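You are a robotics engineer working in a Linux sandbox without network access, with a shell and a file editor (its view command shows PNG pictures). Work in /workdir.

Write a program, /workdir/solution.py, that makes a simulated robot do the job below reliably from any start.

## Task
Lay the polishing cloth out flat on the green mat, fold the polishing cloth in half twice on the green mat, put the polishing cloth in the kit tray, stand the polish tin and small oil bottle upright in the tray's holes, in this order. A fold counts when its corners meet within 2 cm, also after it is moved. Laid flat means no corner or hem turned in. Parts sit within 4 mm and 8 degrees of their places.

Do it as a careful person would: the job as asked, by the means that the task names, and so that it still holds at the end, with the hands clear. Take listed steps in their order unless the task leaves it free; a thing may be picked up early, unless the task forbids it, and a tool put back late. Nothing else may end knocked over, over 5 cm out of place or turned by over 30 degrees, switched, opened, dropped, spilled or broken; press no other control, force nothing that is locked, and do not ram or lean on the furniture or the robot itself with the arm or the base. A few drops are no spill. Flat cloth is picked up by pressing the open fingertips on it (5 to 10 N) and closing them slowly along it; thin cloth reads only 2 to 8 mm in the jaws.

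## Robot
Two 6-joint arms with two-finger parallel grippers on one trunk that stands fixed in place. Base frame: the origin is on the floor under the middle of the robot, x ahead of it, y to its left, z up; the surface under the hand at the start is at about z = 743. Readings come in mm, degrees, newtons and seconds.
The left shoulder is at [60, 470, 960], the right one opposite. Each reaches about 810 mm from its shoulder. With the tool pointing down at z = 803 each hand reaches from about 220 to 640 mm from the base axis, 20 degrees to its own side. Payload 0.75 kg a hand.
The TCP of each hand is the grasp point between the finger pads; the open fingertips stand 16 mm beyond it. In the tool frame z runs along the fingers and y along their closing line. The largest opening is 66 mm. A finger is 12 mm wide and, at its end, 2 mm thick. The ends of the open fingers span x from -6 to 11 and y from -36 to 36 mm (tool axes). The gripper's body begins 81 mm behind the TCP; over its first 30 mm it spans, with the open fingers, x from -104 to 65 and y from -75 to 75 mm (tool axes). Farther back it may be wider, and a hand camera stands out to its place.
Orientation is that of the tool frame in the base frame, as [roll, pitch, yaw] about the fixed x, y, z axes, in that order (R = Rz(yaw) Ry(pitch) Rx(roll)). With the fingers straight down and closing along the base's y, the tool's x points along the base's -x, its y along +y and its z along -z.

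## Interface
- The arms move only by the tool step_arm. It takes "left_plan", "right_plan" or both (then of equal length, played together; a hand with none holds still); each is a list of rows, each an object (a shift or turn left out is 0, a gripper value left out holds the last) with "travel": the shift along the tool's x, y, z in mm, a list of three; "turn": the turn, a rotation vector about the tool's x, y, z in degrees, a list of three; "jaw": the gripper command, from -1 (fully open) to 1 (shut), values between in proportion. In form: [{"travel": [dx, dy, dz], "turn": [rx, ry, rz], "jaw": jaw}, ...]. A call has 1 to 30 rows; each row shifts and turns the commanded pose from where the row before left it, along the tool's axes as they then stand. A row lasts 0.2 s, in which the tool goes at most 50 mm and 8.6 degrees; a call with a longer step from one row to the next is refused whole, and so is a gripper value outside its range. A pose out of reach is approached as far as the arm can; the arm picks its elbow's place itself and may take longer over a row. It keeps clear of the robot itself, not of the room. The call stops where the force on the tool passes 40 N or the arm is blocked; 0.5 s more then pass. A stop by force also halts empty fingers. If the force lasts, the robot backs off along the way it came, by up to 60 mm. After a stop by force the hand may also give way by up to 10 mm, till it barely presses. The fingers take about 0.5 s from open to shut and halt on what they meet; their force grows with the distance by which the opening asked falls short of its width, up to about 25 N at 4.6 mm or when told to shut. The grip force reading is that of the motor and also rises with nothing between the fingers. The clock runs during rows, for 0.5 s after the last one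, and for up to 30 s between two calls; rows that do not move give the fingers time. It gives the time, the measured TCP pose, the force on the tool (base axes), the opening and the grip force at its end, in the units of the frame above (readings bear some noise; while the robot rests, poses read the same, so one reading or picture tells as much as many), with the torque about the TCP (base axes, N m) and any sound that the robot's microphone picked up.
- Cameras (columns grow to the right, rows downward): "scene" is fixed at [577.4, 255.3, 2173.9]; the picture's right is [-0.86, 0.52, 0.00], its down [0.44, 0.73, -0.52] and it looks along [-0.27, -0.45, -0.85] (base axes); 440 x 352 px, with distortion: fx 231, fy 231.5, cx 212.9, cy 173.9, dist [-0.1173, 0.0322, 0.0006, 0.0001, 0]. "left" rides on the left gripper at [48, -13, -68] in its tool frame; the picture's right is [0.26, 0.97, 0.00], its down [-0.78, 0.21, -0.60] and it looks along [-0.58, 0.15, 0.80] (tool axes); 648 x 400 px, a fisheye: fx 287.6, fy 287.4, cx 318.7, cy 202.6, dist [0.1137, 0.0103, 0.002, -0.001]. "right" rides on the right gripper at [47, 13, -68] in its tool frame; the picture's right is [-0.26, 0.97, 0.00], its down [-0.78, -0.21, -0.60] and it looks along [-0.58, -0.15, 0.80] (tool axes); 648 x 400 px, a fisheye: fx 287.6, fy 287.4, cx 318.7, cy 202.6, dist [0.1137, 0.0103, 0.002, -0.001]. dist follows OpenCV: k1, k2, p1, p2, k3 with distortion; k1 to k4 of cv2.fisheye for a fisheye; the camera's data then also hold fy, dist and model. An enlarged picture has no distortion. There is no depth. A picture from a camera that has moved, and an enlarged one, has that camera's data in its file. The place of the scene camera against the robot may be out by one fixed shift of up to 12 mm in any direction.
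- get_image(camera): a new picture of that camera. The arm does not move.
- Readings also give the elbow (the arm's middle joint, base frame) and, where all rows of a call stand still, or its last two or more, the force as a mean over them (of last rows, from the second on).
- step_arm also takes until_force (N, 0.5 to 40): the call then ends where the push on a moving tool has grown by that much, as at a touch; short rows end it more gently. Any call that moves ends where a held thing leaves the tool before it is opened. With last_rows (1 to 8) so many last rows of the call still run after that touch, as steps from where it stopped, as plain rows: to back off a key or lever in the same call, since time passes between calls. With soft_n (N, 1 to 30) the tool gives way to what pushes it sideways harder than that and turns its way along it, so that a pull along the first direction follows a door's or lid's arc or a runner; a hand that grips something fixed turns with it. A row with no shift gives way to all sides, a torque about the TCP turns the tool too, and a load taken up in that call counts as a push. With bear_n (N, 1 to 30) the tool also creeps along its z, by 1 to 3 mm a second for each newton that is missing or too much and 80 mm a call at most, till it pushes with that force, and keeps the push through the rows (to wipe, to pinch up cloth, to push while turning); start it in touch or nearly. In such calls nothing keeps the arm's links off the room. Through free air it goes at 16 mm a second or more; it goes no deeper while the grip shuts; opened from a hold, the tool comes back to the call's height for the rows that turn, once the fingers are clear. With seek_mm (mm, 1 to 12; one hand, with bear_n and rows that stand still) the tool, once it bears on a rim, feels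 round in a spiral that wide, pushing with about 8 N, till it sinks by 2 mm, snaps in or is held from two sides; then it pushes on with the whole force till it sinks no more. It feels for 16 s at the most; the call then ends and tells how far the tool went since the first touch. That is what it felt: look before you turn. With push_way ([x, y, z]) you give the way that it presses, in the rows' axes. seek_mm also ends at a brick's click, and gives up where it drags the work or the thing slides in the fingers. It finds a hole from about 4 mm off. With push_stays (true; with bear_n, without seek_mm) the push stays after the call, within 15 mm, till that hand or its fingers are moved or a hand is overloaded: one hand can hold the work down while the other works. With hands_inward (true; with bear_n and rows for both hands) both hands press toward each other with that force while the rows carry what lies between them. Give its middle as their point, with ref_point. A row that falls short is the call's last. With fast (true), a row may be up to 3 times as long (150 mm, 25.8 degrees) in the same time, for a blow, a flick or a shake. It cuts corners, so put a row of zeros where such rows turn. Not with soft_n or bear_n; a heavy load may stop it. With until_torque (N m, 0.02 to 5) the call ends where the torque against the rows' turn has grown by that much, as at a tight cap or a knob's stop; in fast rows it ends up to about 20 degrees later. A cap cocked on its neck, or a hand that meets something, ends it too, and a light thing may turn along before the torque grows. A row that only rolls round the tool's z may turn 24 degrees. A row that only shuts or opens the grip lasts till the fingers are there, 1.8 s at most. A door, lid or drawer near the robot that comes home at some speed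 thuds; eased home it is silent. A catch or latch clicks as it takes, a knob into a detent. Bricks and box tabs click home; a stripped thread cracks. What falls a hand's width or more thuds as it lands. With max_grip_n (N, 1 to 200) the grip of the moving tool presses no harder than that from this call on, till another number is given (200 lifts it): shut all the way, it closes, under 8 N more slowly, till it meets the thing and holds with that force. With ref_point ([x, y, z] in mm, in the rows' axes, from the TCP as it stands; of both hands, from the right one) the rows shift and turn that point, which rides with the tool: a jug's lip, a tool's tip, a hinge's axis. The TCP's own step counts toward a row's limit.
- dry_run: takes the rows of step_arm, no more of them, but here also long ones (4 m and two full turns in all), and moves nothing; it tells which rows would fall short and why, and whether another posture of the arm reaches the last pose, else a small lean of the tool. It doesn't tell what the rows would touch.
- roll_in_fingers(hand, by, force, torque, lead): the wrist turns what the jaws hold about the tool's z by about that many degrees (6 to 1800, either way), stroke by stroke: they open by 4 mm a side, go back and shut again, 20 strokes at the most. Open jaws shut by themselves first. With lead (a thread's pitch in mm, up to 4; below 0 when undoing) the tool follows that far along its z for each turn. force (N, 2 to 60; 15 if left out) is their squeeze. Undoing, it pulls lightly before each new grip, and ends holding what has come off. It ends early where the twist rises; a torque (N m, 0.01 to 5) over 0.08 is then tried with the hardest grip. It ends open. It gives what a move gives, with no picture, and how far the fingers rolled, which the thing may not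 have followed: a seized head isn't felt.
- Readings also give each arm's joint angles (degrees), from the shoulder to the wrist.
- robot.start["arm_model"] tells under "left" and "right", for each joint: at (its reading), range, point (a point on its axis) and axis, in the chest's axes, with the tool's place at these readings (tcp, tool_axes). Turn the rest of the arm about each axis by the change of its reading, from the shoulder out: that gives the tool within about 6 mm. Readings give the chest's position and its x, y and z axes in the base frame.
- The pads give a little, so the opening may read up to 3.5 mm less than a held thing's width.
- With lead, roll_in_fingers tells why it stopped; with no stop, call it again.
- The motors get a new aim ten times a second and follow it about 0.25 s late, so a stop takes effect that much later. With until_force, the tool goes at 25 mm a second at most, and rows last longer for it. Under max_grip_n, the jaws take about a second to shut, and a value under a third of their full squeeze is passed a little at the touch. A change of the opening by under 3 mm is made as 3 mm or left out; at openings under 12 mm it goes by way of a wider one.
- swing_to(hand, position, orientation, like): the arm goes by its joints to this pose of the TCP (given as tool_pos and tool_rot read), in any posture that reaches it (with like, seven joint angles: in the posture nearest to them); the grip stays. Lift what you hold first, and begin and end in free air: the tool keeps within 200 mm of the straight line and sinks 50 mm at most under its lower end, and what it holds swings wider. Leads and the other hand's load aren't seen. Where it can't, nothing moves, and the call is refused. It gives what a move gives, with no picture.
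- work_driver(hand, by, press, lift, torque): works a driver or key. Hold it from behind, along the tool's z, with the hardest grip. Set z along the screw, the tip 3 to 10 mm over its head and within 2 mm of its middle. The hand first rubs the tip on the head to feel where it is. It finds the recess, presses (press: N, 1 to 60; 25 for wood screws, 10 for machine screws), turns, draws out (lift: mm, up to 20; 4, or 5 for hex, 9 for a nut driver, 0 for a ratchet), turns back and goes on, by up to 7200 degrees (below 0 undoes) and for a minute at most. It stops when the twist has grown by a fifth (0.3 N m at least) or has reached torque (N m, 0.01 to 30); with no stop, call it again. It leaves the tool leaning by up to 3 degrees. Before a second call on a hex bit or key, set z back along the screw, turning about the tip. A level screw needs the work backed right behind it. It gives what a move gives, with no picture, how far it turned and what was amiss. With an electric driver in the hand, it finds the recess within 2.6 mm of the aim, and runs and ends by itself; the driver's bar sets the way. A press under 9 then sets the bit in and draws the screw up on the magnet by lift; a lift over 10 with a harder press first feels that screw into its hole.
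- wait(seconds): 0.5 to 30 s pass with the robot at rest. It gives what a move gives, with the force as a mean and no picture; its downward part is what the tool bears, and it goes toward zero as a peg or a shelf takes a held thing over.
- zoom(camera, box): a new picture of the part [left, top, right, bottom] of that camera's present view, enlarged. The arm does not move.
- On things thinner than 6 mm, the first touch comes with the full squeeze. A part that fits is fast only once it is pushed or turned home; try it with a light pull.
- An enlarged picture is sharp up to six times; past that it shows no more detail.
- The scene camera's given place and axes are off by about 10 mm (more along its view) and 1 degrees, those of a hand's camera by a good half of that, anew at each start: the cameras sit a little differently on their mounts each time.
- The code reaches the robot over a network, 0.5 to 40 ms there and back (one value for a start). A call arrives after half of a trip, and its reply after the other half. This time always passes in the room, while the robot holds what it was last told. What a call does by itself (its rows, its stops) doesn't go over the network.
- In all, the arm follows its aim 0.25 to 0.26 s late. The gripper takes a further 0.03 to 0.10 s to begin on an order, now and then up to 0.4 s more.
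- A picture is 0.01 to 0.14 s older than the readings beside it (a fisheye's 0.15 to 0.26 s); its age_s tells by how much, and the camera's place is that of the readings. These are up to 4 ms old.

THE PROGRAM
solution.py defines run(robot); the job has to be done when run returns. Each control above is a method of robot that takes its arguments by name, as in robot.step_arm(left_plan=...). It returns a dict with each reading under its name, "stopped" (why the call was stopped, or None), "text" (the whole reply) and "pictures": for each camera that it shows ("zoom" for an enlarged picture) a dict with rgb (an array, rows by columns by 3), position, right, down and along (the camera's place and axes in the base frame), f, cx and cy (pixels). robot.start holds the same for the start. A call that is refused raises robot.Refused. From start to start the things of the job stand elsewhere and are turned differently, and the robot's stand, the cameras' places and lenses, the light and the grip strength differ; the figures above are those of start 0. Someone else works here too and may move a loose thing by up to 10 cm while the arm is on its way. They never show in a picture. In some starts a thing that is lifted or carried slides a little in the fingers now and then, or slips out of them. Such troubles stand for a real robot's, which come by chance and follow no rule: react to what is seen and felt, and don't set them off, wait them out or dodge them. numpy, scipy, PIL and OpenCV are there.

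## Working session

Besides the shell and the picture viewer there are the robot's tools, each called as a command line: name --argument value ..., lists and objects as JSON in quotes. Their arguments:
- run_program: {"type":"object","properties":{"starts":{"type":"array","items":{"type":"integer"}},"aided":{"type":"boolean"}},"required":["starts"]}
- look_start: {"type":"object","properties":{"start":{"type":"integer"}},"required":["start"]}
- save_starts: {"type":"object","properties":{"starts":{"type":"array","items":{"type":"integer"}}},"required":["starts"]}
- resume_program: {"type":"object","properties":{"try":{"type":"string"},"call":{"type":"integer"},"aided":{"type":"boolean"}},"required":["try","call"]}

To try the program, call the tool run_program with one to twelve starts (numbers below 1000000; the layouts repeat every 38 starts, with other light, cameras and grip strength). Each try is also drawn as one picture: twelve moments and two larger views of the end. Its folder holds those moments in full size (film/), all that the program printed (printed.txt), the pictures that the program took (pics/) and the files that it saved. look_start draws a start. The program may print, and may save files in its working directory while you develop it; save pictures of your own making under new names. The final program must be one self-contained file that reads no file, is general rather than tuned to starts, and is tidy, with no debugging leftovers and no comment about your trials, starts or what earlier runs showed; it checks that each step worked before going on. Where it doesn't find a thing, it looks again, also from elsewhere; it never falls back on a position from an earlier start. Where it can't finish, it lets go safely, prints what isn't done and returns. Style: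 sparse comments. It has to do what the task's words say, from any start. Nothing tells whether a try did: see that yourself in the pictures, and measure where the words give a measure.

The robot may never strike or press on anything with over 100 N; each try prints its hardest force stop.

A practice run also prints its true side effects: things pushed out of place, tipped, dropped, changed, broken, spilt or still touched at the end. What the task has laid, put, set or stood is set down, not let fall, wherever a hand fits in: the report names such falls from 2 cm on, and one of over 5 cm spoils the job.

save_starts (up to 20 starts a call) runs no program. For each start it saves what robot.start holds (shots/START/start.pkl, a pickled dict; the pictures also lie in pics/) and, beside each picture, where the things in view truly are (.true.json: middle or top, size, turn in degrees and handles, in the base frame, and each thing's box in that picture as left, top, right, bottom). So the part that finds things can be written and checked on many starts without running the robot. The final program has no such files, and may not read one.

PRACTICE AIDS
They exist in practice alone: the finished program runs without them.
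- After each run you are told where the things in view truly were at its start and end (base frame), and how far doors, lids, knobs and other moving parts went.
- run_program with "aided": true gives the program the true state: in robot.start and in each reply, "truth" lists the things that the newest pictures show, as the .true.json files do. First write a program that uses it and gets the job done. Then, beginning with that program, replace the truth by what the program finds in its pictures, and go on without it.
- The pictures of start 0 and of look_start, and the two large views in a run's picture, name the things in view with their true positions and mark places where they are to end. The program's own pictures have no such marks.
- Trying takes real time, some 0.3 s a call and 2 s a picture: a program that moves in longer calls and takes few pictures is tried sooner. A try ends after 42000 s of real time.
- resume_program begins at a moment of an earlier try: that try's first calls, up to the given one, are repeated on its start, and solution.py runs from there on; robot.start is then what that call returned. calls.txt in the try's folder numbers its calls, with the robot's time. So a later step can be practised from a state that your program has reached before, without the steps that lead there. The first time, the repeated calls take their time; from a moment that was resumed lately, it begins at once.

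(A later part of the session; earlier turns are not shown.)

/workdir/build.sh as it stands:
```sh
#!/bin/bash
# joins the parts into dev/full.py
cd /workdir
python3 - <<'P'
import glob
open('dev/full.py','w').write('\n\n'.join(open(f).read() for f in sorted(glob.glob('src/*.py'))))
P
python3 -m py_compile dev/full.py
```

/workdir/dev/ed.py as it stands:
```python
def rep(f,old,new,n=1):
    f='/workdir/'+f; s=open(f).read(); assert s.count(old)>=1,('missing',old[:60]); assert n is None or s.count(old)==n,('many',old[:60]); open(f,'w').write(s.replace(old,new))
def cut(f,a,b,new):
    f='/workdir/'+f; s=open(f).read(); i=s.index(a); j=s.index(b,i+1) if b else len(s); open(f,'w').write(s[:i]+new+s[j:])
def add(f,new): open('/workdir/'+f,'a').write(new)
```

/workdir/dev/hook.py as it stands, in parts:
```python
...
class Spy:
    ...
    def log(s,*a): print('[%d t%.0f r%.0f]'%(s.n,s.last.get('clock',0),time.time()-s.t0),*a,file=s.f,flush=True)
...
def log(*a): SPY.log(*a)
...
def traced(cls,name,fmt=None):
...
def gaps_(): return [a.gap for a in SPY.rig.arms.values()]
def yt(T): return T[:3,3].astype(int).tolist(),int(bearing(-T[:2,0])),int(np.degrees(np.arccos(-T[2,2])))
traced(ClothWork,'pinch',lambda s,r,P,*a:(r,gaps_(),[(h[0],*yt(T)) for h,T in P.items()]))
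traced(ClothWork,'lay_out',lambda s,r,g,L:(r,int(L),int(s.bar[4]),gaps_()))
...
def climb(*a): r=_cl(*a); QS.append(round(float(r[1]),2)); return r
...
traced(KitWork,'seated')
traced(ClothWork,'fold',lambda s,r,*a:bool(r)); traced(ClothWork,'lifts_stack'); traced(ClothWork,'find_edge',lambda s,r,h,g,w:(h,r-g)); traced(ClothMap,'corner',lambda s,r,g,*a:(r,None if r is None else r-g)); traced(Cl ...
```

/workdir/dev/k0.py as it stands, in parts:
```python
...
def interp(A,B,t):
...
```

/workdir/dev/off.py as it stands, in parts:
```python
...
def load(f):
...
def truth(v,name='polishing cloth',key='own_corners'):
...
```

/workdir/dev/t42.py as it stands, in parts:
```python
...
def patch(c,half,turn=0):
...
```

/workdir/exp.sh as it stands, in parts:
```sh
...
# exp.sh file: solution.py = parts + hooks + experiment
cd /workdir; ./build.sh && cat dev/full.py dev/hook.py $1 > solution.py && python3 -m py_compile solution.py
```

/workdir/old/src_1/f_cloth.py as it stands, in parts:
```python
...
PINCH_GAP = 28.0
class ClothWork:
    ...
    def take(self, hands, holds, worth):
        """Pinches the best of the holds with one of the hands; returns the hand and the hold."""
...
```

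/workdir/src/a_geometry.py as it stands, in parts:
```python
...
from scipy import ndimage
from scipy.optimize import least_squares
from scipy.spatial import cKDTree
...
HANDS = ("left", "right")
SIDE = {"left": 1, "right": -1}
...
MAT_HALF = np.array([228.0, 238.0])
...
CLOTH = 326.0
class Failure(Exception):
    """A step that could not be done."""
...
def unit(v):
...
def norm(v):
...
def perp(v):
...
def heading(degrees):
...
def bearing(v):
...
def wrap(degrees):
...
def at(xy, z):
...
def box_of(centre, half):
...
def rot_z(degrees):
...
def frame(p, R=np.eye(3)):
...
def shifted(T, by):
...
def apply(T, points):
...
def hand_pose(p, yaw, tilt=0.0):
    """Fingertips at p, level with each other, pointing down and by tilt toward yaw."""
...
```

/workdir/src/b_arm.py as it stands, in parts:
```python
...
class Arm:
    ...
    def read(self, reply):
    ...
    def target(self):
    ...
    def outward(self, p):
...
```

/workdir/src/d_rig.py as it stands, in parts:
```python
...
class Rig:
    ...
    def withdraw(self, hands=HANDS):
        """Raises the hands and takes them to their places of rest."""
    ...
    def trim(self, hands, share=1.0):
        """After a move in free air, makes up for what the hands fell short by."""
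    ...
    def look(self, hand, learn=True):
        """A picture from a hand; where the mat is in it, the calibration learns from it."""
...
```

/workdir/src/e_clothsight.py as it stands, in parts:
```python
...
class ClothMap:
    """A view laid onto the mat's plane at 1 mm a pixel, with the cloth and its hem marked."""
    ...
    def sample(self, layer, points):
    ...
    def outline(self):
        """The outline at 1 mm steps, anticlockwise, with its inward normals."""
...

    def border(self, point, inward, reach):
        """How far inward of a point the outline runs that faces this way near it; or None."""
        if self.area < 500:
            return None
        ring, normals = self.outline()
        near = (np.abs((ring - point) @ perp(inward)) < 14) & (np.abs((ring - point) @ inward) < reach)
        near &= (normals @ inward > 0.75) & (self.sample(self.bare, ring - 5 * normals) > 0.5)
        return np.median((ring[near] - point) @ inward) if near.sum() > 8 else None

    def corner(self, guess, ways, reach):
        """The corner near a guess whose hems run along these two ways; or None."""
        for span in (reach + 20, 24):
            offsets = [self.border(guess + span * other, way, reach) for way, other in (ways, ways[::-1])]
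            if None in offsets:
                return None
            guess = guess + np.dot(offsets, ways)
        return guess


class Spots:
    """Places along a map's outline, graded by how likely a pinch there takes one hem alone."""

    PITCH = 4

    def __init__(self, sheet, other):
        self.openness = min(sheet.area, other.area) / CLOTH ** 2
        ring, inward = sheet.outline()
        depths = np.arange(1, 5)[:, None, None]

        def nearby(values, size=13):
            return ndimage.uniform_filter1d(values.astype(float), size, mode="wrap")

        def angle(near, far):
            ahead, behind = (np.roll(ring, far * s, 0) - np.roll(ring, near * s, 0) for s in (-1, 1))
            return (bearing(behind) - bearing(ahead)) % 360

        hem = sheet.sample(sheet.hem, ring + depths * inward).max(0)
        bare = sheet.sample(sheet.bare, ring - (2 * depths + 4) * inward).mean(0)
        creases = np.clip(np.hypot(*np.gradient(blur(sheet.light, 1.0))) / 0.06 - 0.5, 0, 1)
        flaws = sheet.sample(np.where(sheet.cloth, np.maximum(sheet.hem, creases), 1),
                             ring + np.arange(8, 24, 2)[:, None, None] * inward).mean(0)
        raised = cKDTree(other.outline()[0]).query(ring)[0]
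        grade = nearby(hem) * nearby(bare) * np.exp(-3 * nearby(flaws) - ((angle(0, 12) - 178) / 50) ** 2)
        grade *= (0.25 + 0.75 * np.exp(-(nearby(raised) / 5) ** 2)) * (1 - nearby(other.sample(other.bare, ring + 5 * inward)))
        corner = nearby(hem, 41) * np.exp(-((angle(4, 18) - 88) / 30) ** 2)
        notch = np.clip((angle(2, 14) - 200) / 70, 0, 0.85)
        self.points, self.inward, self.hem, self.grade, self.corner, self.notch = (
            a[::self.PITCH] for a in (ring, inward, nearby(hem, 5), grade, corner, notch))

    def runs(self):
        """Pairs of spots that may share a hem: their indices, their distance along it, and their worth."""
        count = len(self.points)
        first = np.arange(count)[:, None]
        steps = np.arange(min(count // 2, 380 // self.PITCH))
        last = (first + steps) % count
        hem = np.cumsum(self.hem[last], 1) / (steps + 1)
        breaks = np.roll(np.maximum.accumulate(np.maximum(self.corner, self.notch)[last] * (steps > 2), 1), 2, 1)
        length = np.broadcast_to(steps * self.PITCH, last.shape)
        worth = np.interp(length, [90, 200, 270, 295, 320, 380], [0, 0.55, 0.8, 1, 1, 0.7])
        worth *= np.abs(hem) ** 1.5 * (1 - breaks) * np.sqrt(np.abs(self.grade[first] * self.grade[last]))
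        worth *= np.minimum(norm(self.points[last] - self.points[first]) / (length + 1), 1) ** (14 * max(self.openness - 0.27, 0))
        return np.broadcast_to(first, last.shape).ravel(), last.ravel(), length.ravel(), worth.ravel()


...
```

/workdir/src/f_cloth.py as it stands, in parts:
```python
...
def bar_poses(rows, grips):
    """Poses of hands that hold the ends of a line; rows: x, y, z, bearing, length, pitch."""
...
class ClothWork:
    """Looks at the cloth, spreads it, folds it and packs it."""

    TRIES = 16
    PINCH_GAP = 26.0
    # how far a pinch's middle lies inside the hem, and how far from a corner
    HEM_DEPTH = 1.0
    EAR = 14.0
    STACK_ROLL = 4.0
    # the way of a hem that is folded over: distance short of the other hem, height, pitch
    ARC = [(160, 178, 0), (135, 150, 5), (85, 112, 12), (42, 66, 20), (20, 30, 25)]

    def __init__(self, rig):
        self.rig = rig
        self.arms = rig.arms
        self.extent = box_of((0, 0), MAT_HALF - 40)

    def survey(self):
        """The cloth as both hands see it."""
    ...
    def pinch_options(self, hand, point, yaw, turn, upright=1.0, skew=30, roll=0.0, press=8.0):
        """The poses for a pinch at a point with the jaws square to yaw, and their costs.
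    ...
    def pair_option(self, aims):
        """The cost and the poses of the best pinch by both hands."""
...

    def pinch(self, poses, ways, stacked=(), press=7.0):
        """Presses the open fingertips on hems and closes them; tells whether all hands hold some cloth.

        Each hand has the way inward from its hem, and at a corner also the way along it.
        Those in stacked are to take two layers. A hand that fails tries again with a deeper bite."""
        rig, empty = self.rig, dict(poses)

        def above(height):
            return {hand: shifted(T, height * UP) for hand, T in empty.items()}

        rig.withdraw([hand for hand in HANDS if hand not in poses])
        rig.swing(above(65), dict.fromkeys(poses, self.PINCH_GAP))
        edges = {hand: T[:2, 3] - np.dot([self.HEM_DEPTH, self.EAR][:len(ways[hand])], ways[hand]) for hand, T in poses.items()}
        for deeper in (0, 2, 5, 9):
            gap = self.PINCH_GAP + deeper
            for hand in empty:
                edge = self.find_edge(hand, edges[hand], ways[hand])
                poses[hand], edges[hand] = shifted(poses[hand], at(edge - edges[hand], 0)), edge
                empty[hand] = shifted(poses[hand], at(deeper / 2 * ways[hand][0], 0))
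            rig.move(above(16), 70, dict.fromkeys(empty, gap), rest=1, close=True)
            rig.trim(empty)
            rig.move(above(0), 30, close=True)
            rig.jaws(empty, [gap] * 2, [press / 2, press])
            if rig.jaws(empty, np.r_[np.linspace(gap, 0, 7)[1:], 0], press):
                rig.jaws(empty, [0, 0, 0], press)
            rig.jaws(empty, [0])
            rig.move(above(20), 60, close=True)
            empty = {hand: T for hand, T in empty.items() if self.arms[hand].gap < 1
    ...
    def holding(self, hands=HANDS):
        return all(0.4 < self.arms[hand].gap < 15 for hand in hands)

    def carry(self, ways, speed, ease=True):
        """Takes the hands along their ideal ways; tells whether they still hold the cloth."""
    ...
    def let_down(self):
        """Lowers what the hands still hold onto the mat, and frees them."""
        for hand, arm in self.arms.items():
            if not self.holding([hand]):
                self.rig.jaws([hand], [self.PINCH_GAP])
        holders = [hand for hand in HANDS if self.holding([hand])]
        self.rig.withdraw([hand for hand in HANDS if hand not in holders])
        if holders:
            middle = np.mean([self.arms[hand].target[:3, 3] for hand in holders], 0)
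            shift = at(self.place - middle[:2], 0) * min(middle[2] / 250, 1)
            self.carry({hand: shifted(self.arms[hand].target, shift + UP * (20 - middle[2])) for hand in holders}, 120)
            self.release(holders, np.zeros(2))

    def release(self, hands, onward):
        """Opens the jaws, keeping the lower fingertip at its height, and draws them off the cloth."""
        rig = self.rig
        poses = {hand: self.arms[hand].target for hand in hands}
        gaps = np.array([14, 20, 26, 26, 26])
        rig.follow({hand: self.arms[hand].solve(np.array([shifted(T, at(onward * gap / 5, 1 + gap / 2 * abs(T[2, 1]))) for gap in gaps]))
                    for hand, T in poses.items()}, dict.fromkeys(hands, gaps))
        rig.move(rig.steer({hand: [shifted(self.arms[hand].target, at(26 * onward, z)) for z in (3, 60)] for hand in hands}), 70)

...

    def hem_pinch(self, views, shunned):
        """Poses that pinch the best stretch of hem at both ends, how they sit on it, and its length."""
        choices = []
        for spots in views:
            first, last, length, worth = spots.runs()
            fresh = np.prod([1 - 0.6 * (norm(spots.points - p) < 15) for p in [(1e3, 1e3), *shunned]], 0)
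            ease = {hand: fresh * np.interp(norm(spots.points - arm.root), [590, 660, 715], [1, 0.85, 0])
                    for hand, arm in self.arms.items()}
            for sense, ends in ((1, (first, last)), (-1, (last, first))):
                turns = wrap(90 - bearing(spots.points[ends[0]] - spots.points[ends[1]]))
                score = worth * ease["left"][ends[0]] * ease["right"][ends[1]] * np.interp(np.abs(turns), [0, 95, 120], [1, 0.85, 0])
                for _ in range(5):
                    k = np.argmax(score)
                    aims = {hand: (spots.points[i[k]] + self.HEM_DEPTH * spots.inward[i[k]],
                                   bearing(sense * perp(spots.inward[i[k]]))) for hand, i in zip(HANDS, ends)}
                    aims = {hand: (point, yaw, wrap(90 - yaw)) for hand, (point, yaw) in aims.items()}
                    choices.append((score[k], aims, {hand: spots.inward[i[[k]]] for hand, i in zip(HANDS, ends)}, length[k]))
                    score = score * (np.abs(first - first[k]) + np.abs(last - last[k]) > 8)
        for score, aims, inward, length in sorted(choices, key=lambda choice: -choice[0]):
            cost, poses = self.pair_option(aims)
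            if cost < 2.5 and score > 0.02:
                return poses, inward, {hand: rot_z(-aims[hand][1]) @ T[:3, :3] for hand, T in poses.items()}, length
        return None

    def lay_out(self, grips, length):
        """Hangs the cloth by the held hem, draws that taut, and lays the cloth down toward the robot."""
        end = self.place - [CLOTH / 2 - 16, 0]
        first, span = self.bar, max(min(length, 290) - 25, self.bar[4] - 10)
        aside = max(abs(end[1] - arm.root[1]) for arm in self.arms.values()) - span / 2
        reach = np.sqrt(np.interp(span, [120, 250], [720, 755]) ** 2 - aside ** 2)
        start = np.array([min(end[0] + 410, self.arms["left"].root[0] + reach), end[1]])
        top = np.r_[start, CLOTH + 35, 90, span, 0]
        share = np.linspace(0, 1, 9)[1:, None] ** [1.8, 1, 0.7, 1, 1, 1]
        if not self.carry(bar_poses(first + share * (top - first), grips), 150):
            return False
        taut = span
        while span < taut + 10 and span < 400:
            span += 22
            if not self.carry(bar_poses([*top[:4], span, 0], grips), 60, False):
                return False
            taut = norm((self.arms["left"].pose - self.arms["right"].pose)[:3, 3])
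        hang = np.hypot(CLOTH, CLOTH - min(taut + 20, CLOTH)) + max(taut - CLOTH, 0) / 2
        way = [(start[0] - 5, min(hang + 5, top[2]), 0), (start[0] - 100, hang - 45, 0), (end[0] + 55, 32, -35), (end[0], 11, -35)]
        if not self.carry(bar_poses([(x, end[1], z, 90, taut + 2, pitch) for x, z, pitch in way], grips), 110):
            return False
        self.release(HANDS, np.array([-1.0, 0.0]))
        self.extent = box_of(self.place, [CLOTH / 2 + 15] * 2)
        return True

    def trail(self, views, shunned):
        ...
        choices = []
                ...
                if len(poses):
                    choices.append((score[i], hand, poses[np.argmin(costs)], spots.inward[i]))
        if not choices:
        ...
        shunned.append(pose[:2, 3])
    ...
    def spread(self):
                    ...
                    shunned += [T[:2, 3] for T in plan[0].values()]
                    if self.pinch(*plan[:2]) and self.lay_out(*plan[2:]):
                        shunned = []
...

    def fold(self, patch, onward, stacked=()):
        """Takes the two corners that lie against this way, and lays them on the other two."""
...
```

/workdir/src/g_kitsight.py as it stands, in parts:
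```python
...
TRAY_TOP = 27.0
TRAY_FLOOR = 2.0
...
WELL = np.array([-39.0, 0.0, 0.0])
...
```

View /workdir/pics/a.png

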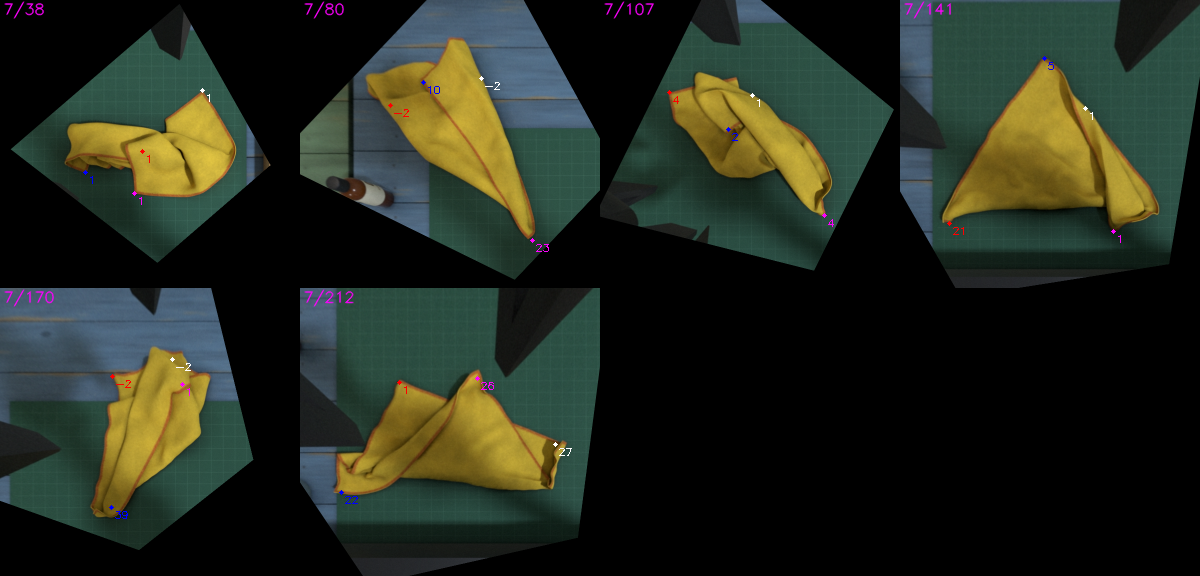

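```bash
cd /workdir && cat src/g_kitsight.py src/h_kit.py dev/e13.py dev/t42.py
```

```text
# ---------------------------------------------------------------- seeing the kit

BENCH = -3.0
TRAY_TOP = 27.0
TRAY_FLOOR = 2.0
HOLE_DEPTH = 14.0
TRAY_HALF = np.array([155.0, 116.0])
WELL = np.array([-39.0, 0.0, 0.0])
WELL_HALF = np.array([110.0, 110.0])


def climb(score, start, scales, steps):
    """Searches ever finer grids for the values that score best; returns them and their score."""
    grid = np.array(list(itertools.product(*[np.arange(-2, 3) * s if s else [0] for s in scales])))
    for step in steps:
        scores = score(start + step * grid, step)
        start = start + step * grid[np.argmax(scores - 1e-4 * norm(grid))]
    return start, scores.max()


class Part:
    """A round thing that stands upright, known by the colours along some of its rings."""

    def __init__(self, name, radius, height, grip, hole, play, rings):
        self.name, self.radius, self.height, self.grip = name, radius, height, grip
        self.hole, self.play, self.rings = at(hole, TRAY_TOP), play, rings

    def find(self, view, near=None, within=25.0, held=False):
        """The middle of the part's foot, or None."""
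        red = np.clip((-view.over_red - 0.25) / 0.6, 0, 1) * (view.over_blue < 0.7)
        brown = np.clip((-view.over_red - 0.12) / 0.25, 0, 1) * np.clip((view.over_red + 1.2) / 0.2, 0, 1)
        grey = np.exp(-(view.over_red ** 2 + (view.over_blue - 0.15) ** 2) / 0.2 ** 2)
        layers = {"red": red, "brown": brown, "grey": grey}
        layers.update({"not " + colour: 1 - layer for colour, layer in layers.items()})

        def score(feet, _=None):
            facing = bearing(view.pose[:3, 3] - feet)[:, None]
            shares = []
            for colour, rings in self.rings.items():
                z, radius, angle = np.array([(z, radius, side * angle) for z, radius, *arc in rings
                                             for angle in np.arange(*arc, 12) for side in (-1, 1)]).T
                ring = radius[:, None] * heading(facing + angle)
                points = feet[:, None] + np.dstack([ring, np.broadcast_to(z, ring.shape[:2])])
                shares.append(view.sample(layers[colour], points).mean(1))
            return np.prod(shares, 0)

        colour, rings = next(iter(self.rings.items()))
        level = BENCH if near is None else near[2]
        seen = view.ground(np.argwhere(grow(layers[colour] > 0.7, 3))[::3, ::-1], level + rings[0][0])
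        cells = np.unique(np.round(seen[norm(seen - view.pose[:3, 3]) < 700, :2] / 12), axis=0)
        cells = np.unique((4 * cells[:, None] + np.argwhere(np.ones((9, 9))) - 4).reshape(-1, 2), axis=0)
        feet = np.c_[3 * cells, np.where((near is None) & (np.abs(3 * cells) < MAT_HALF).all(1), 0, level)]
        feet = feet if near is None else feet[norm(feet - near) < within]
        if not len(feet):
            return None
        foot, quality = climb(score, feet[np.argmax(score(feet))], [1, 1, 1.5 * held], [1.5, 1, 0.6, 0.4, 0.2])
        return foot if quality > 0.36 else None


# rings by colour: height, radius, and arc to either side of the direction toward the camera
TIN = Part("polish tin", 27.5, 28.0, 17.0, (111.3, 72.5), 2.0, {
    "red": [(28, 21, 6, 180), (28, 23, 6, 180), (28, 23.9, 6, 180)],
    "not red": [(28, 24.9, 6, 180), (28, 26, 6, 180)]})
BOTTLE = Part("small oil bottle", 16.0, 75.0, 30.0, (111.3, -82.0), 1.5, {
    "brown": [(55, 12.5, 6, 115), (60, 10.8, 6, 100), (48.5, 15.5, 6, 55)],
    "grey": [(75, 8.6, 6, 180), (64.5, 9.2, 6, 75), (45.5, 16, 6, 55), (43, 16, 6, 55)],
    "not grey": [(75, 10.3, 114, 180), (61.5, 9.8, 6, 70)],
    "not brown": [(50, 16.5, 70, 130), (45.5, 16, 6, 60), (64, 9.2, 6, 75)]})


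def tray_edges(eye):
    """Points on the tray's edges in its own frame, the way off the wood, and which are its outline."""
    points, normals = [], []
    for centre, half in ((np.zeros(2), TRAY_HALF), (WELL[:2], -WELL_HALF)):
        for normal in np.round(heading(np.arange(4) * 90)):
            points.append(centre + half * (normal + perp(normal) * np.linspace(-0.95, 0.95, 30)[:, None]))
            normals.append(np.tile(normal, (30, 1)))
    for part in (TIN, BOTTLE):
        normals.append(heading(np.arange(30) * 12))
        points.append(part.hole[:2] - (part.radius + part.play) * normals[-1])
    points, normals = np.vstack(points), np.vstack(normals)
    outline = np.arange(len(points)) < 120
    walls = outline & (((eye[:2] - points) * normals).sum(1) > 0)
    return np.c_[points, np.where(walls, BENCH, TRAY_TOP)], np.c_[normals, np.zeros(len(points))], outline


def fit_tray(view, guess, scales, steps):
    """The tray's pose near a guess, and the share of its edges that are seen there."""
    points, normals, outline = tray_edges(apply(np.linalg.inv(guess), view.pose[:3, 3]))

    def score(moves, step):
        poses = guess @ frame(moves[:, :3], rot_z(moves[:, 3]))
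        sides = [(points + side * max(0.7 * step, 0.5) * normals) @ np.swapaxes(poses[:, :3, :3], 1, 2)
                 + poses[:, None, :3, 3] for side in (-1, 1)]
        colour = np.diff([view.sample(view.over_red, side[:, outline]) for side in sides], axis=0)[0]
        shade = -np.diff([view.sample(view.light, side[:, ~outline]) for side in sides], axis=0)[0]
        return np.tanh(np.maximum(np.c_[colour, shade], 0) / 0.2).mean(1)

    move, quality = climb(score, np.zeros(4), scales, steps)
    return guess @ frame(at(move, 0), rot_z(move[3])), quality


def find_tray(view):
    """The tray's pose, with x toward its holes, from a view of all of it; or None."""
    wood = shrink((np.hypot(view.over_red + 0.17, 0.6 * (view.over_blue - 0.36)) < 0.15) & (view.light > 3.9), 1)
    if not wood.any():
        return None
    labels, _ = ndimage.label(grow(wood, 5))
    pixels = np.argwhere(grow(wood & (labels == np.argmax(np.bincount(labels[wood]))), 1))[:, ::-1]
    centre, size, angle = cv2.minAreaRect(view.ground(pixels, TRAY_TOP)[:, :2].astype(np.float32))
    if np.abs(np.sort(size)[::-1] - 2 * TRAY_HALF).max() > 35:
        return None
    fits = [fit_tray(view, frame(at(centre, 0), rot_z(angle + 90 * (size[1] > size[0]) + turn)),
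                     [1, 1, 0, 0.25], [5, 3, 1.5, 0.8, 0.4]) for turn in (0, 180)]
    pose, quality = max(fits, key=lambda fit: fit[1])
    return pose if quality > 0.4 else None
# ---------------------------------------------------------------- packing the tin and the bottle

class KitWork:
    """Finds the tray and the parts, and stands the parts in their holes."""

    # where to look, in turn: middle and half size
    AREAS = [((0, 310), (230, 60)), ((0, -370), (200, 130)), ((0, 0), (230, 230)), ((-130, 330), (130, 130)),
             ((150, 330), (150, 130)), ((-80, -420), (170, 200)), ((100, -420), (220, 200)), ((300, 0), (90, 300))]

    def __init__(self, rig):
        self.rig = rig
        self.arms = rig.arms
        self.feet = {}
        self.tray = None
        self.relay = at(np.clip(rig.front - [70, 0], 60 - MAT_HALF, MAT_HALF - 60), 0)

    def views(self, areas):
        for centre, half in areas:
            hand = min(HANDS, key=lambda h: norm(self.arms[h].root - centre[:2]))
            self.rig.withdraw([OTHER[hand]])
            view = self.rig.inspect(hand, box_of(centre, half))
            if view:
                yield view

    def note(self, part, foot):
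        self.feet[part] = foot
        self.rig.things[part.name] = (foot[:2], np.full(2, part.radius), foot[2] + part.height)

    def locate(self, *parts):
        """Looks for the parts where they were last seen, then all over the bench."""
        missing = list(parts)
        for view in self.views([(self.feet[part], (110, 110)) for part in parts if part in self.feet] + self.AREAS):
            for part in missing[:]:
                foot = part.find(view)
                if foot is not None:
                    self.note(part, foot)
                    missing.remove(part)
            if not missing:
                return
        raise Failure(f"the {missing[0].name} was not found standing on the bench")

    def locate_tray(self):
        last = [] if self.tray is None else [(self.tray[:2, 3], self.rig.things["tray"][1] + 15)]
        for view in self.views(last + sorted(self.AREAS, key=lambda area: area[0][1] >= 0)):
            self.tray = find_tray(view)
            if self.tray is not None:
                self.rig.things["tray"] = (self.tray[:2, 3], np.abs(self.tray[:2, :2]) @ TRAY_HALF, TRAY_TOP)
                return
        raise Failure("the kit tray was not found")

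    def grip_poses(self, hand, part, goal):
        """Hand poses that hold the part where it stands and with its foot at goal; or None."""
        arm, rise = self.arms[hand], part.grip * UP
        turns, tilts = (a.ravel() for a in np.meshgrid(np.arange(-120, 121, 15), np.arange(0, 41, 5)))
        picks = hand_pose(self.feet[part] + rise, arm.outward(self.feet[part]) + turns, tilts)
        drops = hand_pose(goal + rise, arm.outward(goal), tilts)
        self.rig.things.pop(part.name)
        ok = self.rig.clear_above(hand, picks) & self.rig.clear_above(hand, drops)
        cost = tilts / 10 + (turns / 70) ** 2 - np.minimum(self.rig.room(hand, arm.solve(picks)), 45) / 8
        self.note(part, self.feet[part])
        best = np.argmin(cost + 99 * ~ok)
        return (picks[best], drops[best]) if ok[best] else None

    def grasp(self, hand, part, pose):
        """Grips the part; returns its foot's place in the hand, or None."""
        rig, arm = self.rig, self.arms[hand]
        over = shifted(pose, (part.height - part.grip + 14) * UP)
        rig.swing({hand: shifted(over, 45 * UP)}, {hand: FULL_GAP})
        rig.settle(hand, over, 3)
        foot = part.find(rig.look(hand, learn=False), self.feet[part], 15)
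        if foot is None:
            return None
        rig.things.pop(part.name)
        rig.settle(hand, shifted(over, foot - self.feet[part]), 1.2)
        if rig.move({hand: shifted(pose, foot - self.feet[part])}, 50, close=True):
            return None
        rig.jaws([hand], 2 * part.radius + np.array([8, 4, 0, -10, -10]))
        return apply(np.linalg.inv(arm.pose), foot) if self.holding(hand, part) else None

    def holding(self, hand, part):
        return abs(self.arms[hand].gap - 2 * part.radius + 1.5) < 5

    def carry(self, hand, part, inhand, pose):
        """Carries the part just clear of everything till the hand is 12 mm above this pose."""
        rig, first = self.rig, self.arms[hand].target
        start, end = apply(first, inhand), apply(pose, inhand)
        ways = []
        for via in [(start + end) / 2, *ring_of(start, 80), *ring_of(end, 80)]:
            feet = np.vstack([np.linspace(a, b, int(norm(b - a) / 15) + 2) for a, b in ((start, via), (via, end))])
            tops = [top * (norm(np.maximum(np.abs(feet[:, :2] - centre) - half, 0)) < part.radius + 12)
                    for centre, half, top in rig.things.values()]
            feet[:, 2] = ndimage.maximum_filter1d(np.max(tops, 0), 3) + 12
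            run = np.r_[0, np.cumsum(norm(np.diff(feet, axis=0)))]
            turns = rot_z(wrap(bearing(pose[:, 1]) - bearing(first[:, 1])) * np.clip((run - 50) / max(run[-1] - 90, 1), 0, 1))
            poses = frame(feet, turns @ first[:3, :3]) @ frame(-inhand)
            ways.append((feet[:, 2].sum() + 20 * feet[:, 2].max() + 1e4 * (~rig.feasible({hand: poses})).sum(), poses))
        stopped = rig.move({hand: min(ways, key=lambda way: way[0])[1]}, 110, ease=True)
        self.feet[part] = apply(self.arms[hand].pose, inhand)
        return not stopped and self.holding(hand, part)

    def set_down(self, hand, part, inhand, pose):
        """Stands the held part on the mat, where both hands reach it."""
        if not self.carry(hand, part, inhand, pose):
            return False
        self.rig.move({hand: shifted(pose, 7 * UP)}, 30)
        self.rig.trim([hand])
        self.rig.move({hand: shifted(pose, -1.5 * UP)}, 20)
        self.feet[part] = at(apply(self.arms[hand].pose, inhand), 0)
        return True

    def insert(self, hand, part, inhand):
        """Lowers the part from just above its hole into it; tells whether it went down."""
        rig, arm = self.rig, self.arms[hand]
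        for attempt in range(4):
            view = rig.look(hand, learn=False)
            foot = part.find(view, apply(arm.pose, inhand), 15, held=True)
            tray, quality = fit_tray(view, self.tray, [1, 1, 0, 0], [1.5, 0.8, 0.4, 0.2])
            if quality < 0.1 or not self.holding(hand, part):
                return False
            inhand = inhand if foot is None else apply(np.linalg.inv(arm.pose), foot)
            rim = shifted(arm.target, apply(tray, part.hole) - apply(arm.target, inhand))
            rig.settle(hand, shifted(rim, 5 * UP), 0.7)
            rig.move({hand: shifted(rim, -7 * UP)}, 20, close=True)
            if arm.pose[2, 3] > rim[2, 3] - 3.5 and attempt:
                rig.seek(hand)
            if arm.pose[2, 3] < rim[2, 3] - 3.5:
                rig.move({hand: shifted(rim, -(HOLE_DEPTH + 2) * UP)}, 20, close=True)
                if arm.pose[2, 3] < rim[2, 3] - HOLE_DEPTH + 5:
                    return True
            rig.move({hand: shifted(rim, 12 * UP)}, 40, close=True)
        return False

    def let_go(self, hand, part):
        pose = self.arms[hand].target
        self.rig.jaws([hand], [2 * part.radius + 1, 2 * part.radius + 7, FULL_GAP])
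        self.rig.move({hand: shifted(pose, (part.height - part.grip + 35) * UP)}, 70, ease=True, close=True)
        self.rig.trim([hand])
        self.note(part, self.feet[part])

    def seated(self, part, view):
        """Whether the view shows the part on the floor of its hole."""
        tray, _ = fit_tray(view, self.tray, [1, 1, 0, 0], [1.5, 0.8, 0.4])
        seat = apply(tray, part.hole) - HOLE_DEPTH * UP
        foot = part.find(view, seat)
        return foot is not None and norm(foot - seat) < part.play + 2

    def stow(self, part):
        """Stands the part in its hole, by way of the mat if the tray's hand cannot reach it."""
        self.locate(part)
        for _ in range(8):
            packer = min(HANDS, key=lambda h: norm(self.arms[h].root - self.tray[:2, 3]))
            hand = packer if self.grip_poses(packer, part, self.relay) else OTHER[packer]
            if hand == packer:
                self.locate_tray()
            hole = apply(self.tray, part.hole)
            poses = self.grip_poses(hand, part, hole if hand == packer else self.relay)
            if poses is None:
                raise Failure(f"the {part.name} is out of reach")
            self.rig.withdraw([OTHER[hand]])
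            inhand = self.grasp(hand, part, poses[0])
            placed = inhand is not None
            if placed and hand == packer:
                placed = self.carry(hand, part, inhand, poses[1])
                if placed and self.insert(hand, part, inhand):
                    self.feet[part] = hole - HOLE_DEPTH * UP
                elif placed:
                    turn = rot_z(self.arms[hand].outward(self.relay) - self.arms[hand].outward(hole))
                    placed = self.set_down(hand, part, inhand, frame(self.relay + part.grip * UP, turn @ poses[1][:3, :3]))
            elif placed:
                placed = self.set_down(hand, part, inhand, poses[1])
            self.let_go(hand, part)
            view = self.rig.look(hand, learn=False)
            self.rig.withdraw([hand])
            if self.seated(part, view):
                return
            if not placed:
                self.locate(part)
        raise Failure(f"the {part.name} could not be stood in its hole")
@guarded
def run(robot):
    rig=begin(robot); rig.calibrate(); K=KitWork(rig); K.locate(TIN,BOTTLE); K.locate_tray()
    t=[t for t in SPY.start['truth'] if t['name']=='polishing cloth'][0]; C=np.array(t['corners']+t['own_corners']+[t['centre']])-SPY.mat
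    C=np.vstack([(a+b)/2 for a in C for b in C])[:,:2]; G=np.argwhere(np.ones((39,41)))*10-[190,200]
    far=np.maximum(*[norm(G-a.root) for a in rig.arms.values()]); d=norm(G[:,None]-C).min(1)
    K.relay=at(G[np.argmax(np.minimum(d,85)-np.maximum(far-570,0)*.5-99*(G[:,0]+SPY.mat[0]<300)-far*.01)],0); log('relay',K.relay)
    checkpoint(rig,'k',K={k:v for k,v in K.__dict__.items() if k in('tray','relay')})
    K.stow(TIN); K.stow(BOTTLE); print('done')
# kinematic dry test of the folds on all layouts
from off import *
def fake(rig):
    rig.log=[]
    def send(joints,gaps=None,**k):
        J={h:np.array(r) for h,r in joints.items()}
        rig.log.append((rig.apart(J).min(),max((q[:,1]-rig.arms[h].high[1]-2).max() for h,q in J.items())))
        for h,r in joints.items():
            a=rig.arms[h]; a.command=r[-1]; a.joints=a.goal.copy()
            if gaps and h in gaps: a.gap=max(2,np.ravel(gaps[h])[-1])
        return False
    rig.send=send; return rig
def patch(c,half,turn=0):
    P=Patch.__new__(Patch); P.corners=c+np.array([[-1,-1],[1,-1],[1,1],[-1,1]])*half@rot_z(turn)[:2,:2].T; P.centre=np.array(c); P.middles=(P.corners+np.roll(P.corners,-1,0))/2; return P
def lean(T): return (-T[:2,2]*57).round().astype(int).tolist()
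if __name__=='__main__':
  seen=set()
  for s in range(38):
    rig=ideal(s)
    if not rig or tuple(rig.mat) in seen: continue
    seen.add(tuple(rig.mat)); W=ClothWork(fake(rig)); o=[]
    _p,_r=W.pinch,W.release
    W.pinch=lambda P,*a:(o.append(('P',[(int(norm(T[:2,3]-rig.arms[h].root)),*yt(T)) for h,T in P.items()])),_p(P,*a))[1]
    W.release=lambda H,*a:(o.append(('R',[lean(rig.arms[h].target) for h in H])),_r(H,*a))
    try:
        W.find_edge=lambda h,g,w:g; W.lifts_stack=lambda *a:True; rig.look=lambda *a,**k:None; full.ClothMap=lambda *a:types.SimpleNamespace(corner=lambda g,*a:g)
        o.append(W.fold(patch(W.place,[163,163]),[1,0])); rig.withdraw()
        o.append(W.fold(patch(W.extent.mean(0)[:2],[81,163]),[0,1],['right']))
    except Failure as e: o.append(e)
    L=np.array(rig.log); print(s,rig.mat[:2].astype(int),str(o).translate(str.maketrans('','',"(),'")),'ap%.0f j2 %.1f'%(L[:,0].min(),L[:,1].max()))
```

```bash
cd /workdir/dev && python3 - <<'E'
from ed import *
s=open('/workdir/src/g_kitsight.py').read(); i=s.index('def climb'); j=s.index('class Part')
add('src/a_geometry.py','\n\n'+s[i:j].rstrip()+'\n'); cut('src/g_kitsight.py','def climb','class Part','')
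E_='src/e_clothsight.py'
cut(E_,'    def border(','    def corner(','''    def edges(self):
        """The points of the outline that have bare ground beside them, with their inward normals."""
        if self.area < 500:
            return np.zeros((2, 0, 2))
        ring, normals = self.outline()
        free = self.sample(self.bare, ring - 5 * normals) > 0.5
        return ring[free], normals[free]

    def border(self, point, inward, reach):
        """How far inward of a point the edge runs that faces this way near it; or None."""
        ring, normals = self.edges()
        depths = (ring - point) @ inward
        near = (np.abs((ring - point) @ perp(inward)) < 14) & (np.abs(depths) < reach) & (normals @ inward > 0.75)
        return np.median(depths[near]) if near.sum() > 8 else None

''')
rep(E_,'class Spots:','''def fit_end(sheets, middle, onward, width):
    """The middle and the outward way of the cloth's lying end, found from rough ones."""
    ring, normals = (np.vstack(parts) for parts in zip(*(sheet.edges() for sheet in sheets)))
    run = np.arange(8, 60, 4)
    edges = [(cKDTree(ring[normals @ inward > 0.8]), np.stack(np.broadcast_arrays(*points), 1)) for side in (-1, 1)
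             for inward, points in ((-onward, (0, side * (width / 2 - 1.4 * run))), (-side * perp(onward), (-run, side * width / 2)))]

    def score(ends, step):
        axes = np.stack([heading(ends[:, 2]), heading(ends[:, 2] + 90)], 1)
        misses = np.hstack([tree.query(ends[:, None, :2] + points @ axes)[0] for tree, points in edges])
        return np.exp(-(misses / (step + 4)) ** 2).mean(1)

    end, quality = climb(score, np.r_[middle, bearing(onward)], [1, 1, 60 / width], [16, 8, 4, 2, 1, 0.5])
    if quality < 0.25:
        raise Failure("the cloth's other end was not seen")
    return end[:2], heading(end[2])


class Spots:''')
F='src/f_cloth.py'
rep(F,'    EAR = 14.0\n','    EAR = 7.0\n    STACK_EAR = 11.0\n')
rep(F,'def pinch(self, poses, ways, stacked=(), press=7.0):','def pinch(self, poses, edges, ways, stacked=(), gap=PINCH_GAP, press=7.0):')
rep(F,'Each hand has the way inward from its hem, and at a corner also the way along it.','Each hand has a point of its edge and the way inward, or a corner and also the way along the hem.')
rep(F,'''dict.fromkeys(poses, self.PINCH_GAP))
        edges = {hand: T[:2, 3] - np.dot([self.HEM_DEPTH, self.EAR][:len(ways[hand])], ways[hand]) for hand, T in poses.items()}
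        for deeper in (0, 2, 5, 9):
            gap = self.PINCH_GAP + deeper
''','''dict.fromkeys(poses, gap))
        for deeper in (0, 2, 3, 4):
            gap += deeper
''')
rep(F,'''                poses[hand], edges[hand] = shifted(poses[hand], at(edge - edges[hand], 0)), edge
                empty[hand] = shifted(poses[hand], at(deeper / 2 * ways[hand][0], 0))
''','''                empty[hand], edges[hand] = shifted(empty[hand], at(edge - edges[hand] + deeper / 2 * ways[hand][0], 0)), edge
''')
rep(F,'return all(0.4 < self.arms[hand].gap < 15','return all(0.3 < self.arms[hand].gap < 15')
cut(F,'            middle = np.mean([self.arms[hand].target','    def release(','''            middle = np.mean([self.arms[hand].target[:3, 3] for hand in holders], 0)
            end = self.place + [-120, 170 * np.mean([SIDE[hand] for hand in holders])]
            shift = at((end - middle[:2]) * min(middle[2] / 250, 1), 15 - middle[2])
            self.carry({hand: shifted(self.arms[hand].target, shift) for hand in holders}, 120)
            self.release(holders, np.array([-1.0, 0.0]))

''')
cut(F,'    def hem_pinch(','    def lay_out(','''    def hem_pinch(self, views, shunned):
        """The pinch of the best stretch of hem at both ends, how the hands sit on it, and its length."""
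        choices = []
        for spots in views:
            first, last, length, worth = spots.runs()
            fresh = np.prod([1 - 0.6 * (norm(spots.points - p) < 15) for p in [(1e3, 1e3), *shunned]], 0)
            ease = {hand: fresh * np.interp(norm(spots.points - arm.root), [590, 660, 715], [1, 0.85, 0])
                    for hand, arm in self.arms.items()}
            for sense, ends in ((1, (first, last)), (-1, (last, first))):
                turns = wrap(90 - bearing(spots.points[ends[0]] - spots.points[ends[1]]))
                score = worth * ease["left"][ends[0]] * ease["right"][ends[1]] * np.interp(np.abs(turns), [0, 95, 120], [1, 0.85, 0])
                for _ in range(5):
                    k = np.argmax(score)
                    holds = {hand: spots.hold(i[k], sense * SIDE[hand]) for hand, i in zip(HANDS, ends)}
                    choices.append((score[k], sense, holds, length[k]))
                    score = score * (np.abs(first - first[k]) + np.abs(last - last[k]) > 8)
        for score, sense, holds, length in sorted(choices, key=lambda choice: -choice[0]):
            edges, ways = ({hand: hold[k] for hand, hold in holds.items()} for k in (0, 1))
            yaws = {hand: bearing(sense * perp(ways[hand][0])) for hand in HANDS}
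            cost, poses = self.pair_option({
                hand: (edges[hand] + [self.HEM_DEPTH, self.EAR][:len(ways[hand])] @ ways[hand], yaw, wrap(90 - yaw))
                for hand, yaw in yaws.items()})
            if cost < 2.5 and score > 0.02:
                return poses, edges, ways, {hand: rot_z(-yaws[hand]) @ T[:3, :3] for hand, T in poses.items()}, length
        return None

''')
cut(F,'                    choices.append((score[i], hand, poses','        self.extent = box_of((0, 0), MAT_HALF - 40)\n\n    def spread','''                    choices.append((score[i], hand, poses[np.argmin(costs)], spots.points[i], spots.inward[[i]]))
        if not choices:
            raise Failure("the polishing cloth is out of reach")
        _, hand, pose, edge, ways = max(choices, key=lambda choice: choice[0])
        shunned.append(edge)
        if self.pinch({hand: pose}, {hand: edge}, {hand: ways}):
            arm = self.arms[hand]
            points = [at(edge, 250), at(arm.root + 700 * unit(self.place + [40, 0] - arm.root), 440),
                      at(self.place + [-90, SIDE[hand] * 150], 75)]
            self.carry({hand: [hand_pose(p, arm.outward(p)) for p in points]}, 150)
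''')
rep(F,'self.pinch(*plan[:2]) and self.lay_out(*plan[2:])','self.pinch(*plan[:3]) and self.lay_out(*plan[3:])')
cut(F,'    def fold(',None,'''    def fold(self, patch, axis, stacked=()):
        """Takes the two corners that lie against this axis, and lays them on the other two."""
        rig = self.rig
        side = np.argmax(patch.inward[:, axis])
        onward, ear = patch.inward[side], self.STACK_EAR if stacked else self.EAR
        ways = {hand: np.array([onward, -SIDE[hand] * perp(onward)]) for hand in HANDS}
        corners = dict(zip(HANDS, patch.corners[[side, side - 3]]))
        _, poses = self.pair_option({
            hand: (corners[hand] + [self.HEM_DEPTH, ear] @ ways[hand], bearing(onward) - 90, 0,
                   *((8, 10, self.STACK_ROLL) if hand in stacked else (1, 50 if stacked else 20))) for hand in HANDS})
        if not poses or not self.pinch(poses, corners, ways, stacked):
            return False
        first = self.bar
        grips = {hand: rot_z(-first[3]) @ T[:3, :3] for hand, T in poses.items()}
        crease = first[:2] + onward * (np.maximum(rig.front + self.CREASES, 20 - MAT_HALF) - first[:2])[axis]
        if not self.carry(bar_poses([*crease, 232, first[3], first[4] - 1, 0], grips), 100):
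            return False
        end = crease + 153 * onward
        for stage in (self.ARC[:3], self.ARC[3:]):
            end, onward = fit_end([ClothMap(rig.look(hand), end) for hand in HANDS], end, onward, patch.sides[side - 2])
            rows = [(*end - short * onward, z, bearing(onward) + 90, first[4] - 1, pitch) for short, z, pitch in stage]
            if not self.carry(bar_poses(rows, grips), 90):
                return False
        rig.trim(HANDS)
        if not self.carry(bar_poses([*end - 8 * onward, 9 + 3 * len(stacked), *rows[-1][3:]], grips), 40, False):
            return False
        self.release(HANDS, 0.4 * onward)
        self.extent = box_of(end - CLOTH / 4 * onward, np.abs(onward) * CLOTH / 4 + np.abs(perp(onward)) * first[4] / 2 + 35)
        return True

    def pack(self, patch, tray):
        """Draws the folded cloth by the middle of its last fold over the tray's rim into the well."""
        rig, well = self.rig, apply(tray, WELL)[:2]
        hand = min(HANDS, key=lambda h: norm(self.arms[h].root - well))
        side = np.argmin(patch.inward @ (well - patch.centre))
        edge, inward = patch.middles[side], patch.inward[side]
        poses, costs = self.pinch_options(hand, edge + 4 * inward, bearing(inward) - 90, 0, 8, 0)
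        if not len(poses) or not self.pinch({hand: poses[np.argmin(costs)]}, {hand: edge}, {hand: inward[None]}, gap=36):
            return False
        grip = rot_z(-bearing(-inward)) @ self.arms[hand].target[:3, :3]
        across = tray[:2, 1] * np.sign(tray[:2, 1] @ -inward)
        bends = np.array([patch.centre, patch.centre - 25 * inward, well - 220 * across, well])
        track = BPoly(bends[:, None], [0, 1])
        share = np.linspace(0, 1, 12)[1:]
        ahead = unit(track(share, 1))
        points = track(share) + (norm(edge - patch.centre) - 14) * ahead
        heights = np.interp((points - well) @ across, [-190, -135, -40, 45], [35, TRAY_TOP + 33, TRAY_TOP + 28, TRAY_FLOOR + 16])
        obstacle = rig.things.pop("tray")
        try:
            if not self.carry({hand: frame(np.c_[points, heights], rot_z(bearing(ahead)) @ grip)}, 70):
                return False
            self.release([hand], 0.4 * across)
        finally:
            rig.things["tray"] = obstacle
        return True
''')
rep(F,'    # the way of a hem that is folded over','    # where the two creases are to lie, from the spot before the robot\n    CREASES = np.array([-110.0, -175.0])\n    # the way of a hem that is folded over')
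rep('src/a_geometry.py','from scipy.optimize','from scipy.interpolate import BPoly\nfrom scipy.optimize')
rep(E_,'''    def runs(self):''','''    def hold(self, index, sense):
        """A spot and the way inward; or the corner just behind it, and also the way along the hem."""
        point, inward = self.points[index], self.inward[index]
        ways = np.array([inward, -sense * perp(inward)])
        cornered = self.corner.take(index - sense * np.arange(10), mode="wrap").max() > 0.45
        corner = self.sheet.corner(point - 20 * ways[1], ways, 18) if cornered else None
        return (point, ways[:1]) if corner is None else (corner, ways)

    def runs(self):''')
rep(E_,'        self.openness = min','        self.sheet = sheet\n        self.openness = min')
rep('dev/hook.py',"traced(ClothMap,'corner',lambda s,r,g,*a:(r,None if r is None else r-g)); ","")
add('dev/hook.py','''_fe=fit_end
def fit_end(S,m,o,w):
    try: r=_fe(S,m,o,w)
    finally: q=QS[-1]
    log('fit_end',r[0],r[0]-m,'%.1f'%bearing(r[1]),q); return r
''')
rep('dev/hook.py',"(r,gaps_(),[(h[0],*yt(T)) for h,T in P.items()])","(r,gaps_(),[(h[0],*yt(T)) for h,T in P.items()],'W'+''.join(str(len(w)) for w in a[1].values()))")
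rep('dev/sp.py',"o.append('p'+c(re.search(r'\\[.*?\\]',r)[0]))","o.append('p'+''.join(re.findall(r'W(\\d+)',r))+c(re.search(r'\\[.*?\\]',r)[0]))")
cut('dev/t42.py',"        W.find_edge=lambda","    except Failure",'''        W.find_edge=lambda h,g,w:g; W.lifts_stack=lambda *a:True; rig.look=lambda *a,**k:None; full.ClothMap=lambda *a:None; full.fit_end=lambda S,m,o,w:(m,o)
        o.append(W.fold(patch(W.place,[163,163]),0)); rig.withdraw()
        o.append(W.fold(patch(W.extent.mean(0)[:2],[81,163]),1,['right'])); rig.withdraw()
        o.append(W.pack(patch(W.extent.mean(0)[:2],[81,81]),frame([-40,-385,0])))
''')
E
cd .. && ./build.sh && cd dev && python3 t42.py
```

```text
Traceback (most recent call last):
  File "/workdir/dev/t42.py", line 27, in <module>
    o.append(W.fold(patch(W.place,[163,163]),0)); rig.withdraw()
             ~~~~~~^^^^^^^^^^^^^^^^^^^^^^^^^^^^
  File "/workdir/dev/full.py", line 1326, in fold
    end, onward = fit_end([ClothMap(rig.look(hand), end) for hand in HANDS], end, onward, patch.sides[side - 2])
                                                                                          ^^^^^^^^^^^
AttributeError: 'Patch' object has no attribute 'sides'
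```

```bash
cd /workdir/dev && sed -i 's/P.centre=np.array(c); /P.centre=np.array(c); P.sides=norm(np.roll(P.corners,-1,0)-P.corners); /' t42.py && python3 t42.py; cat > t45.py <<'E'
from off import *
for run,ns,end,on,w in (('038_start20',(85,86),(27,-57),(1,0),322),('038_start20',(89,90),(10,-48),(1,0),322),('038_start20',(127,128),(-68,-50),(-.05,1),163),('038_start20',(131,132),(-68,-50),(-.05,1),163)):
    V=[load(glob.glob('/workdir/runs/%s/v/%04d*.pkl'%(run,n))[0]) for n in ns]; t=time.time()
    e,o=fit_end([ClothMap(v,end) for v in V],np.array(end,float),unit(on),w); print(e,bearing(o),e+w/2*perp(o),e-w/2*perp(o),truth(V[1]).astype(int).tolist(),time.time()-t)
E
python3 t45.py
```

```text
[  9.5 -48.5] -0.46583850931677 [ 10.81 112.49] [   8.19 -209.49] [[10, 110, 4], [8, -205, 3], [-140, -217, 242], [-145, 88, 232]] 0.14484596252441406
[  7.5 -47. ] -2.236024844720497 [ 13.78 113.88] [   1.22 -207.88] [[15, 113, 4], [2, -204, 3], [-73, -204, 123], [-75, 100, 113]] 0.14106178283691406
[-46.5 -49. ] 82.9237549193633 [-127.38  -38.96] [ 34.38 -59.04] [[33, -60, 2], [7, -204, 232], [24, -205, 240], [22, -68, 7]] 0.13970232009887695
[-47.  -51.5] 84.76424571690931 [-128.16  -44.06] [ 34.16 -58.94] [[33, -60, 2], [4, -120, 113], [21, -121, 120], [22, -68, 7]] 0.13882040977478027Traceback (most recent call last):
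  File "/workdir/dev/t42.py", line 29, in <module>
    o.append(W.pack(patch(W.extent.mean(0)[:2],[81,81]),frame([-40,-385,0])))
             ~~~~~~^^^^^^^^^^^^^^^^^^^^^^^^^^^^^^^^^^^^^^^^^^^^^^^^^^^^^^^^^
  File "/workdir/dev/full.py", line 1344, in pack
    if not len(poses) or not self.pinch({hand: poses[np.argmin(costs)]}, {hand: edge}, {hand: inward[None]}, gap=36):
                             ~~~~~~~~~~^^^^^^^^^^^^^^^^^^^^^^^^^^^^^^^^^^^^^^^^^^^^^^^^^^^^^^^^^^^^^^^^^^^^^^^^^^^^^
TypeError: <lambda>() got an unexpected keyword argument 'gap'
```

```bash
cd /workdir/dev && sed -i 's/lambda P,\*a:/lambda P,*a,**k:/; s/_p(P,\*a))/_p(P,*a,**k))/' t42.py && python3 t42.py | sed 's/\[P /P/; s/True//g; s/\[\[/[/g; s/\]\]/]/g'
```

```text
0 [493 -19] P[375 -90 0 407 90 0] R [24 0] [19 0]  P [668 -29 29 518 0 3] R [-28 26] [6 -8]  P [441 0 0] R [0 0] ] ap25 j2 -2.5
1 [393  81] P[360 -90 0 402 90 0] R [24 0] [19 0]  P [662 -19 36 522 0 3] R [-31 22] [6 -19]  P [467 0 0] R [0 0] ] ap37 j2 -2.2
2 [443  31] P[375 -90 0 407 90 0] R [24 0] [19 0]  P [668 -29 29 518 0 3] R [-29 26] [6 -8]  P [441 0 0] R [0 0] ] ap25 j2 -2.5
3 [443 131] P[333 -90 0 454 90 0] R [24 0] [14 -6]  P [616 0 24 552 0 7] R [-28 17] [6 -35]  P [502 0 0] R [0 0] ] ap14 j2 -4.4
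7 [393 -69] P[392 -90 0 369 90 0] R [19 0] [24 0]  P [700 -40 42 497 0 3] R [-29 27] [6 -8]  P [441 0 0] R [0 0] ] ap47 j2 -2.4
10 [393 -19] P[364 -90 0 397 90 0] R [24 0] [19 0]  P [668 -29 29 518 0 3] R [-28 26] [6 -8]  P [441 0 0] R [0 0] ] ap25 j2 -2.5
11 [393  31] P[364 -90 0 397 90 0] R [24 0] [19 0]  P [668 -29 29 518 0 3] R [-28 26] [6 -8]  P [441 0 0] R [0 0] ] ap25 j2 -2.5
18 [543 -69] P[428 -90 0 407 90 0] R [14 0] [19 0]  P [706 -50 42 509 0 3] R [-24 22] [6 -13]  P [452 0 0] R [0 0] ] ap39 j2 -4.3
20 [443  81] P[370 -90 0 412 90 0] R [24 0] [19 0]  P [662 -19 36 522 0 3] R [-31 22] [6 -19]  P [467 0 0] R [0 0] ] ap37 j2 -2.2
21 [443 -69] P[402 -90 0 379 90 0] R [19 0] [24 0]  P [700 -40 42 497 0 3] R [-29 27] [6 -8]  P [441 0 0] R [0 0] ] ap47 j2 -2.4
25 [493  81] P[370 -90 0 412 90 0] R [24 0] [19 0]  P [662 -19 36 522 0 3] R [-31 22] [6 -19]  P [467 0 0] R [0 0] ] ap37 j2 -2.2
26 [393 131] P[321 -90 0 445 90 0] R [24 0] [14 -6]  P [616 0 24 552 0 7] R [-28 17] [6 -35]  P [502 0 0] R [0 0] ] ap14 j2 -4.4
28 [443 -19] P[375 -90 0 407 90 0] R [24 0] [19 0]  P [668 -29 29 518 0 3] R [-28 26] [6 -8]  P [441 0 0] R [0 0] ] ap25 j2 -2.5
```

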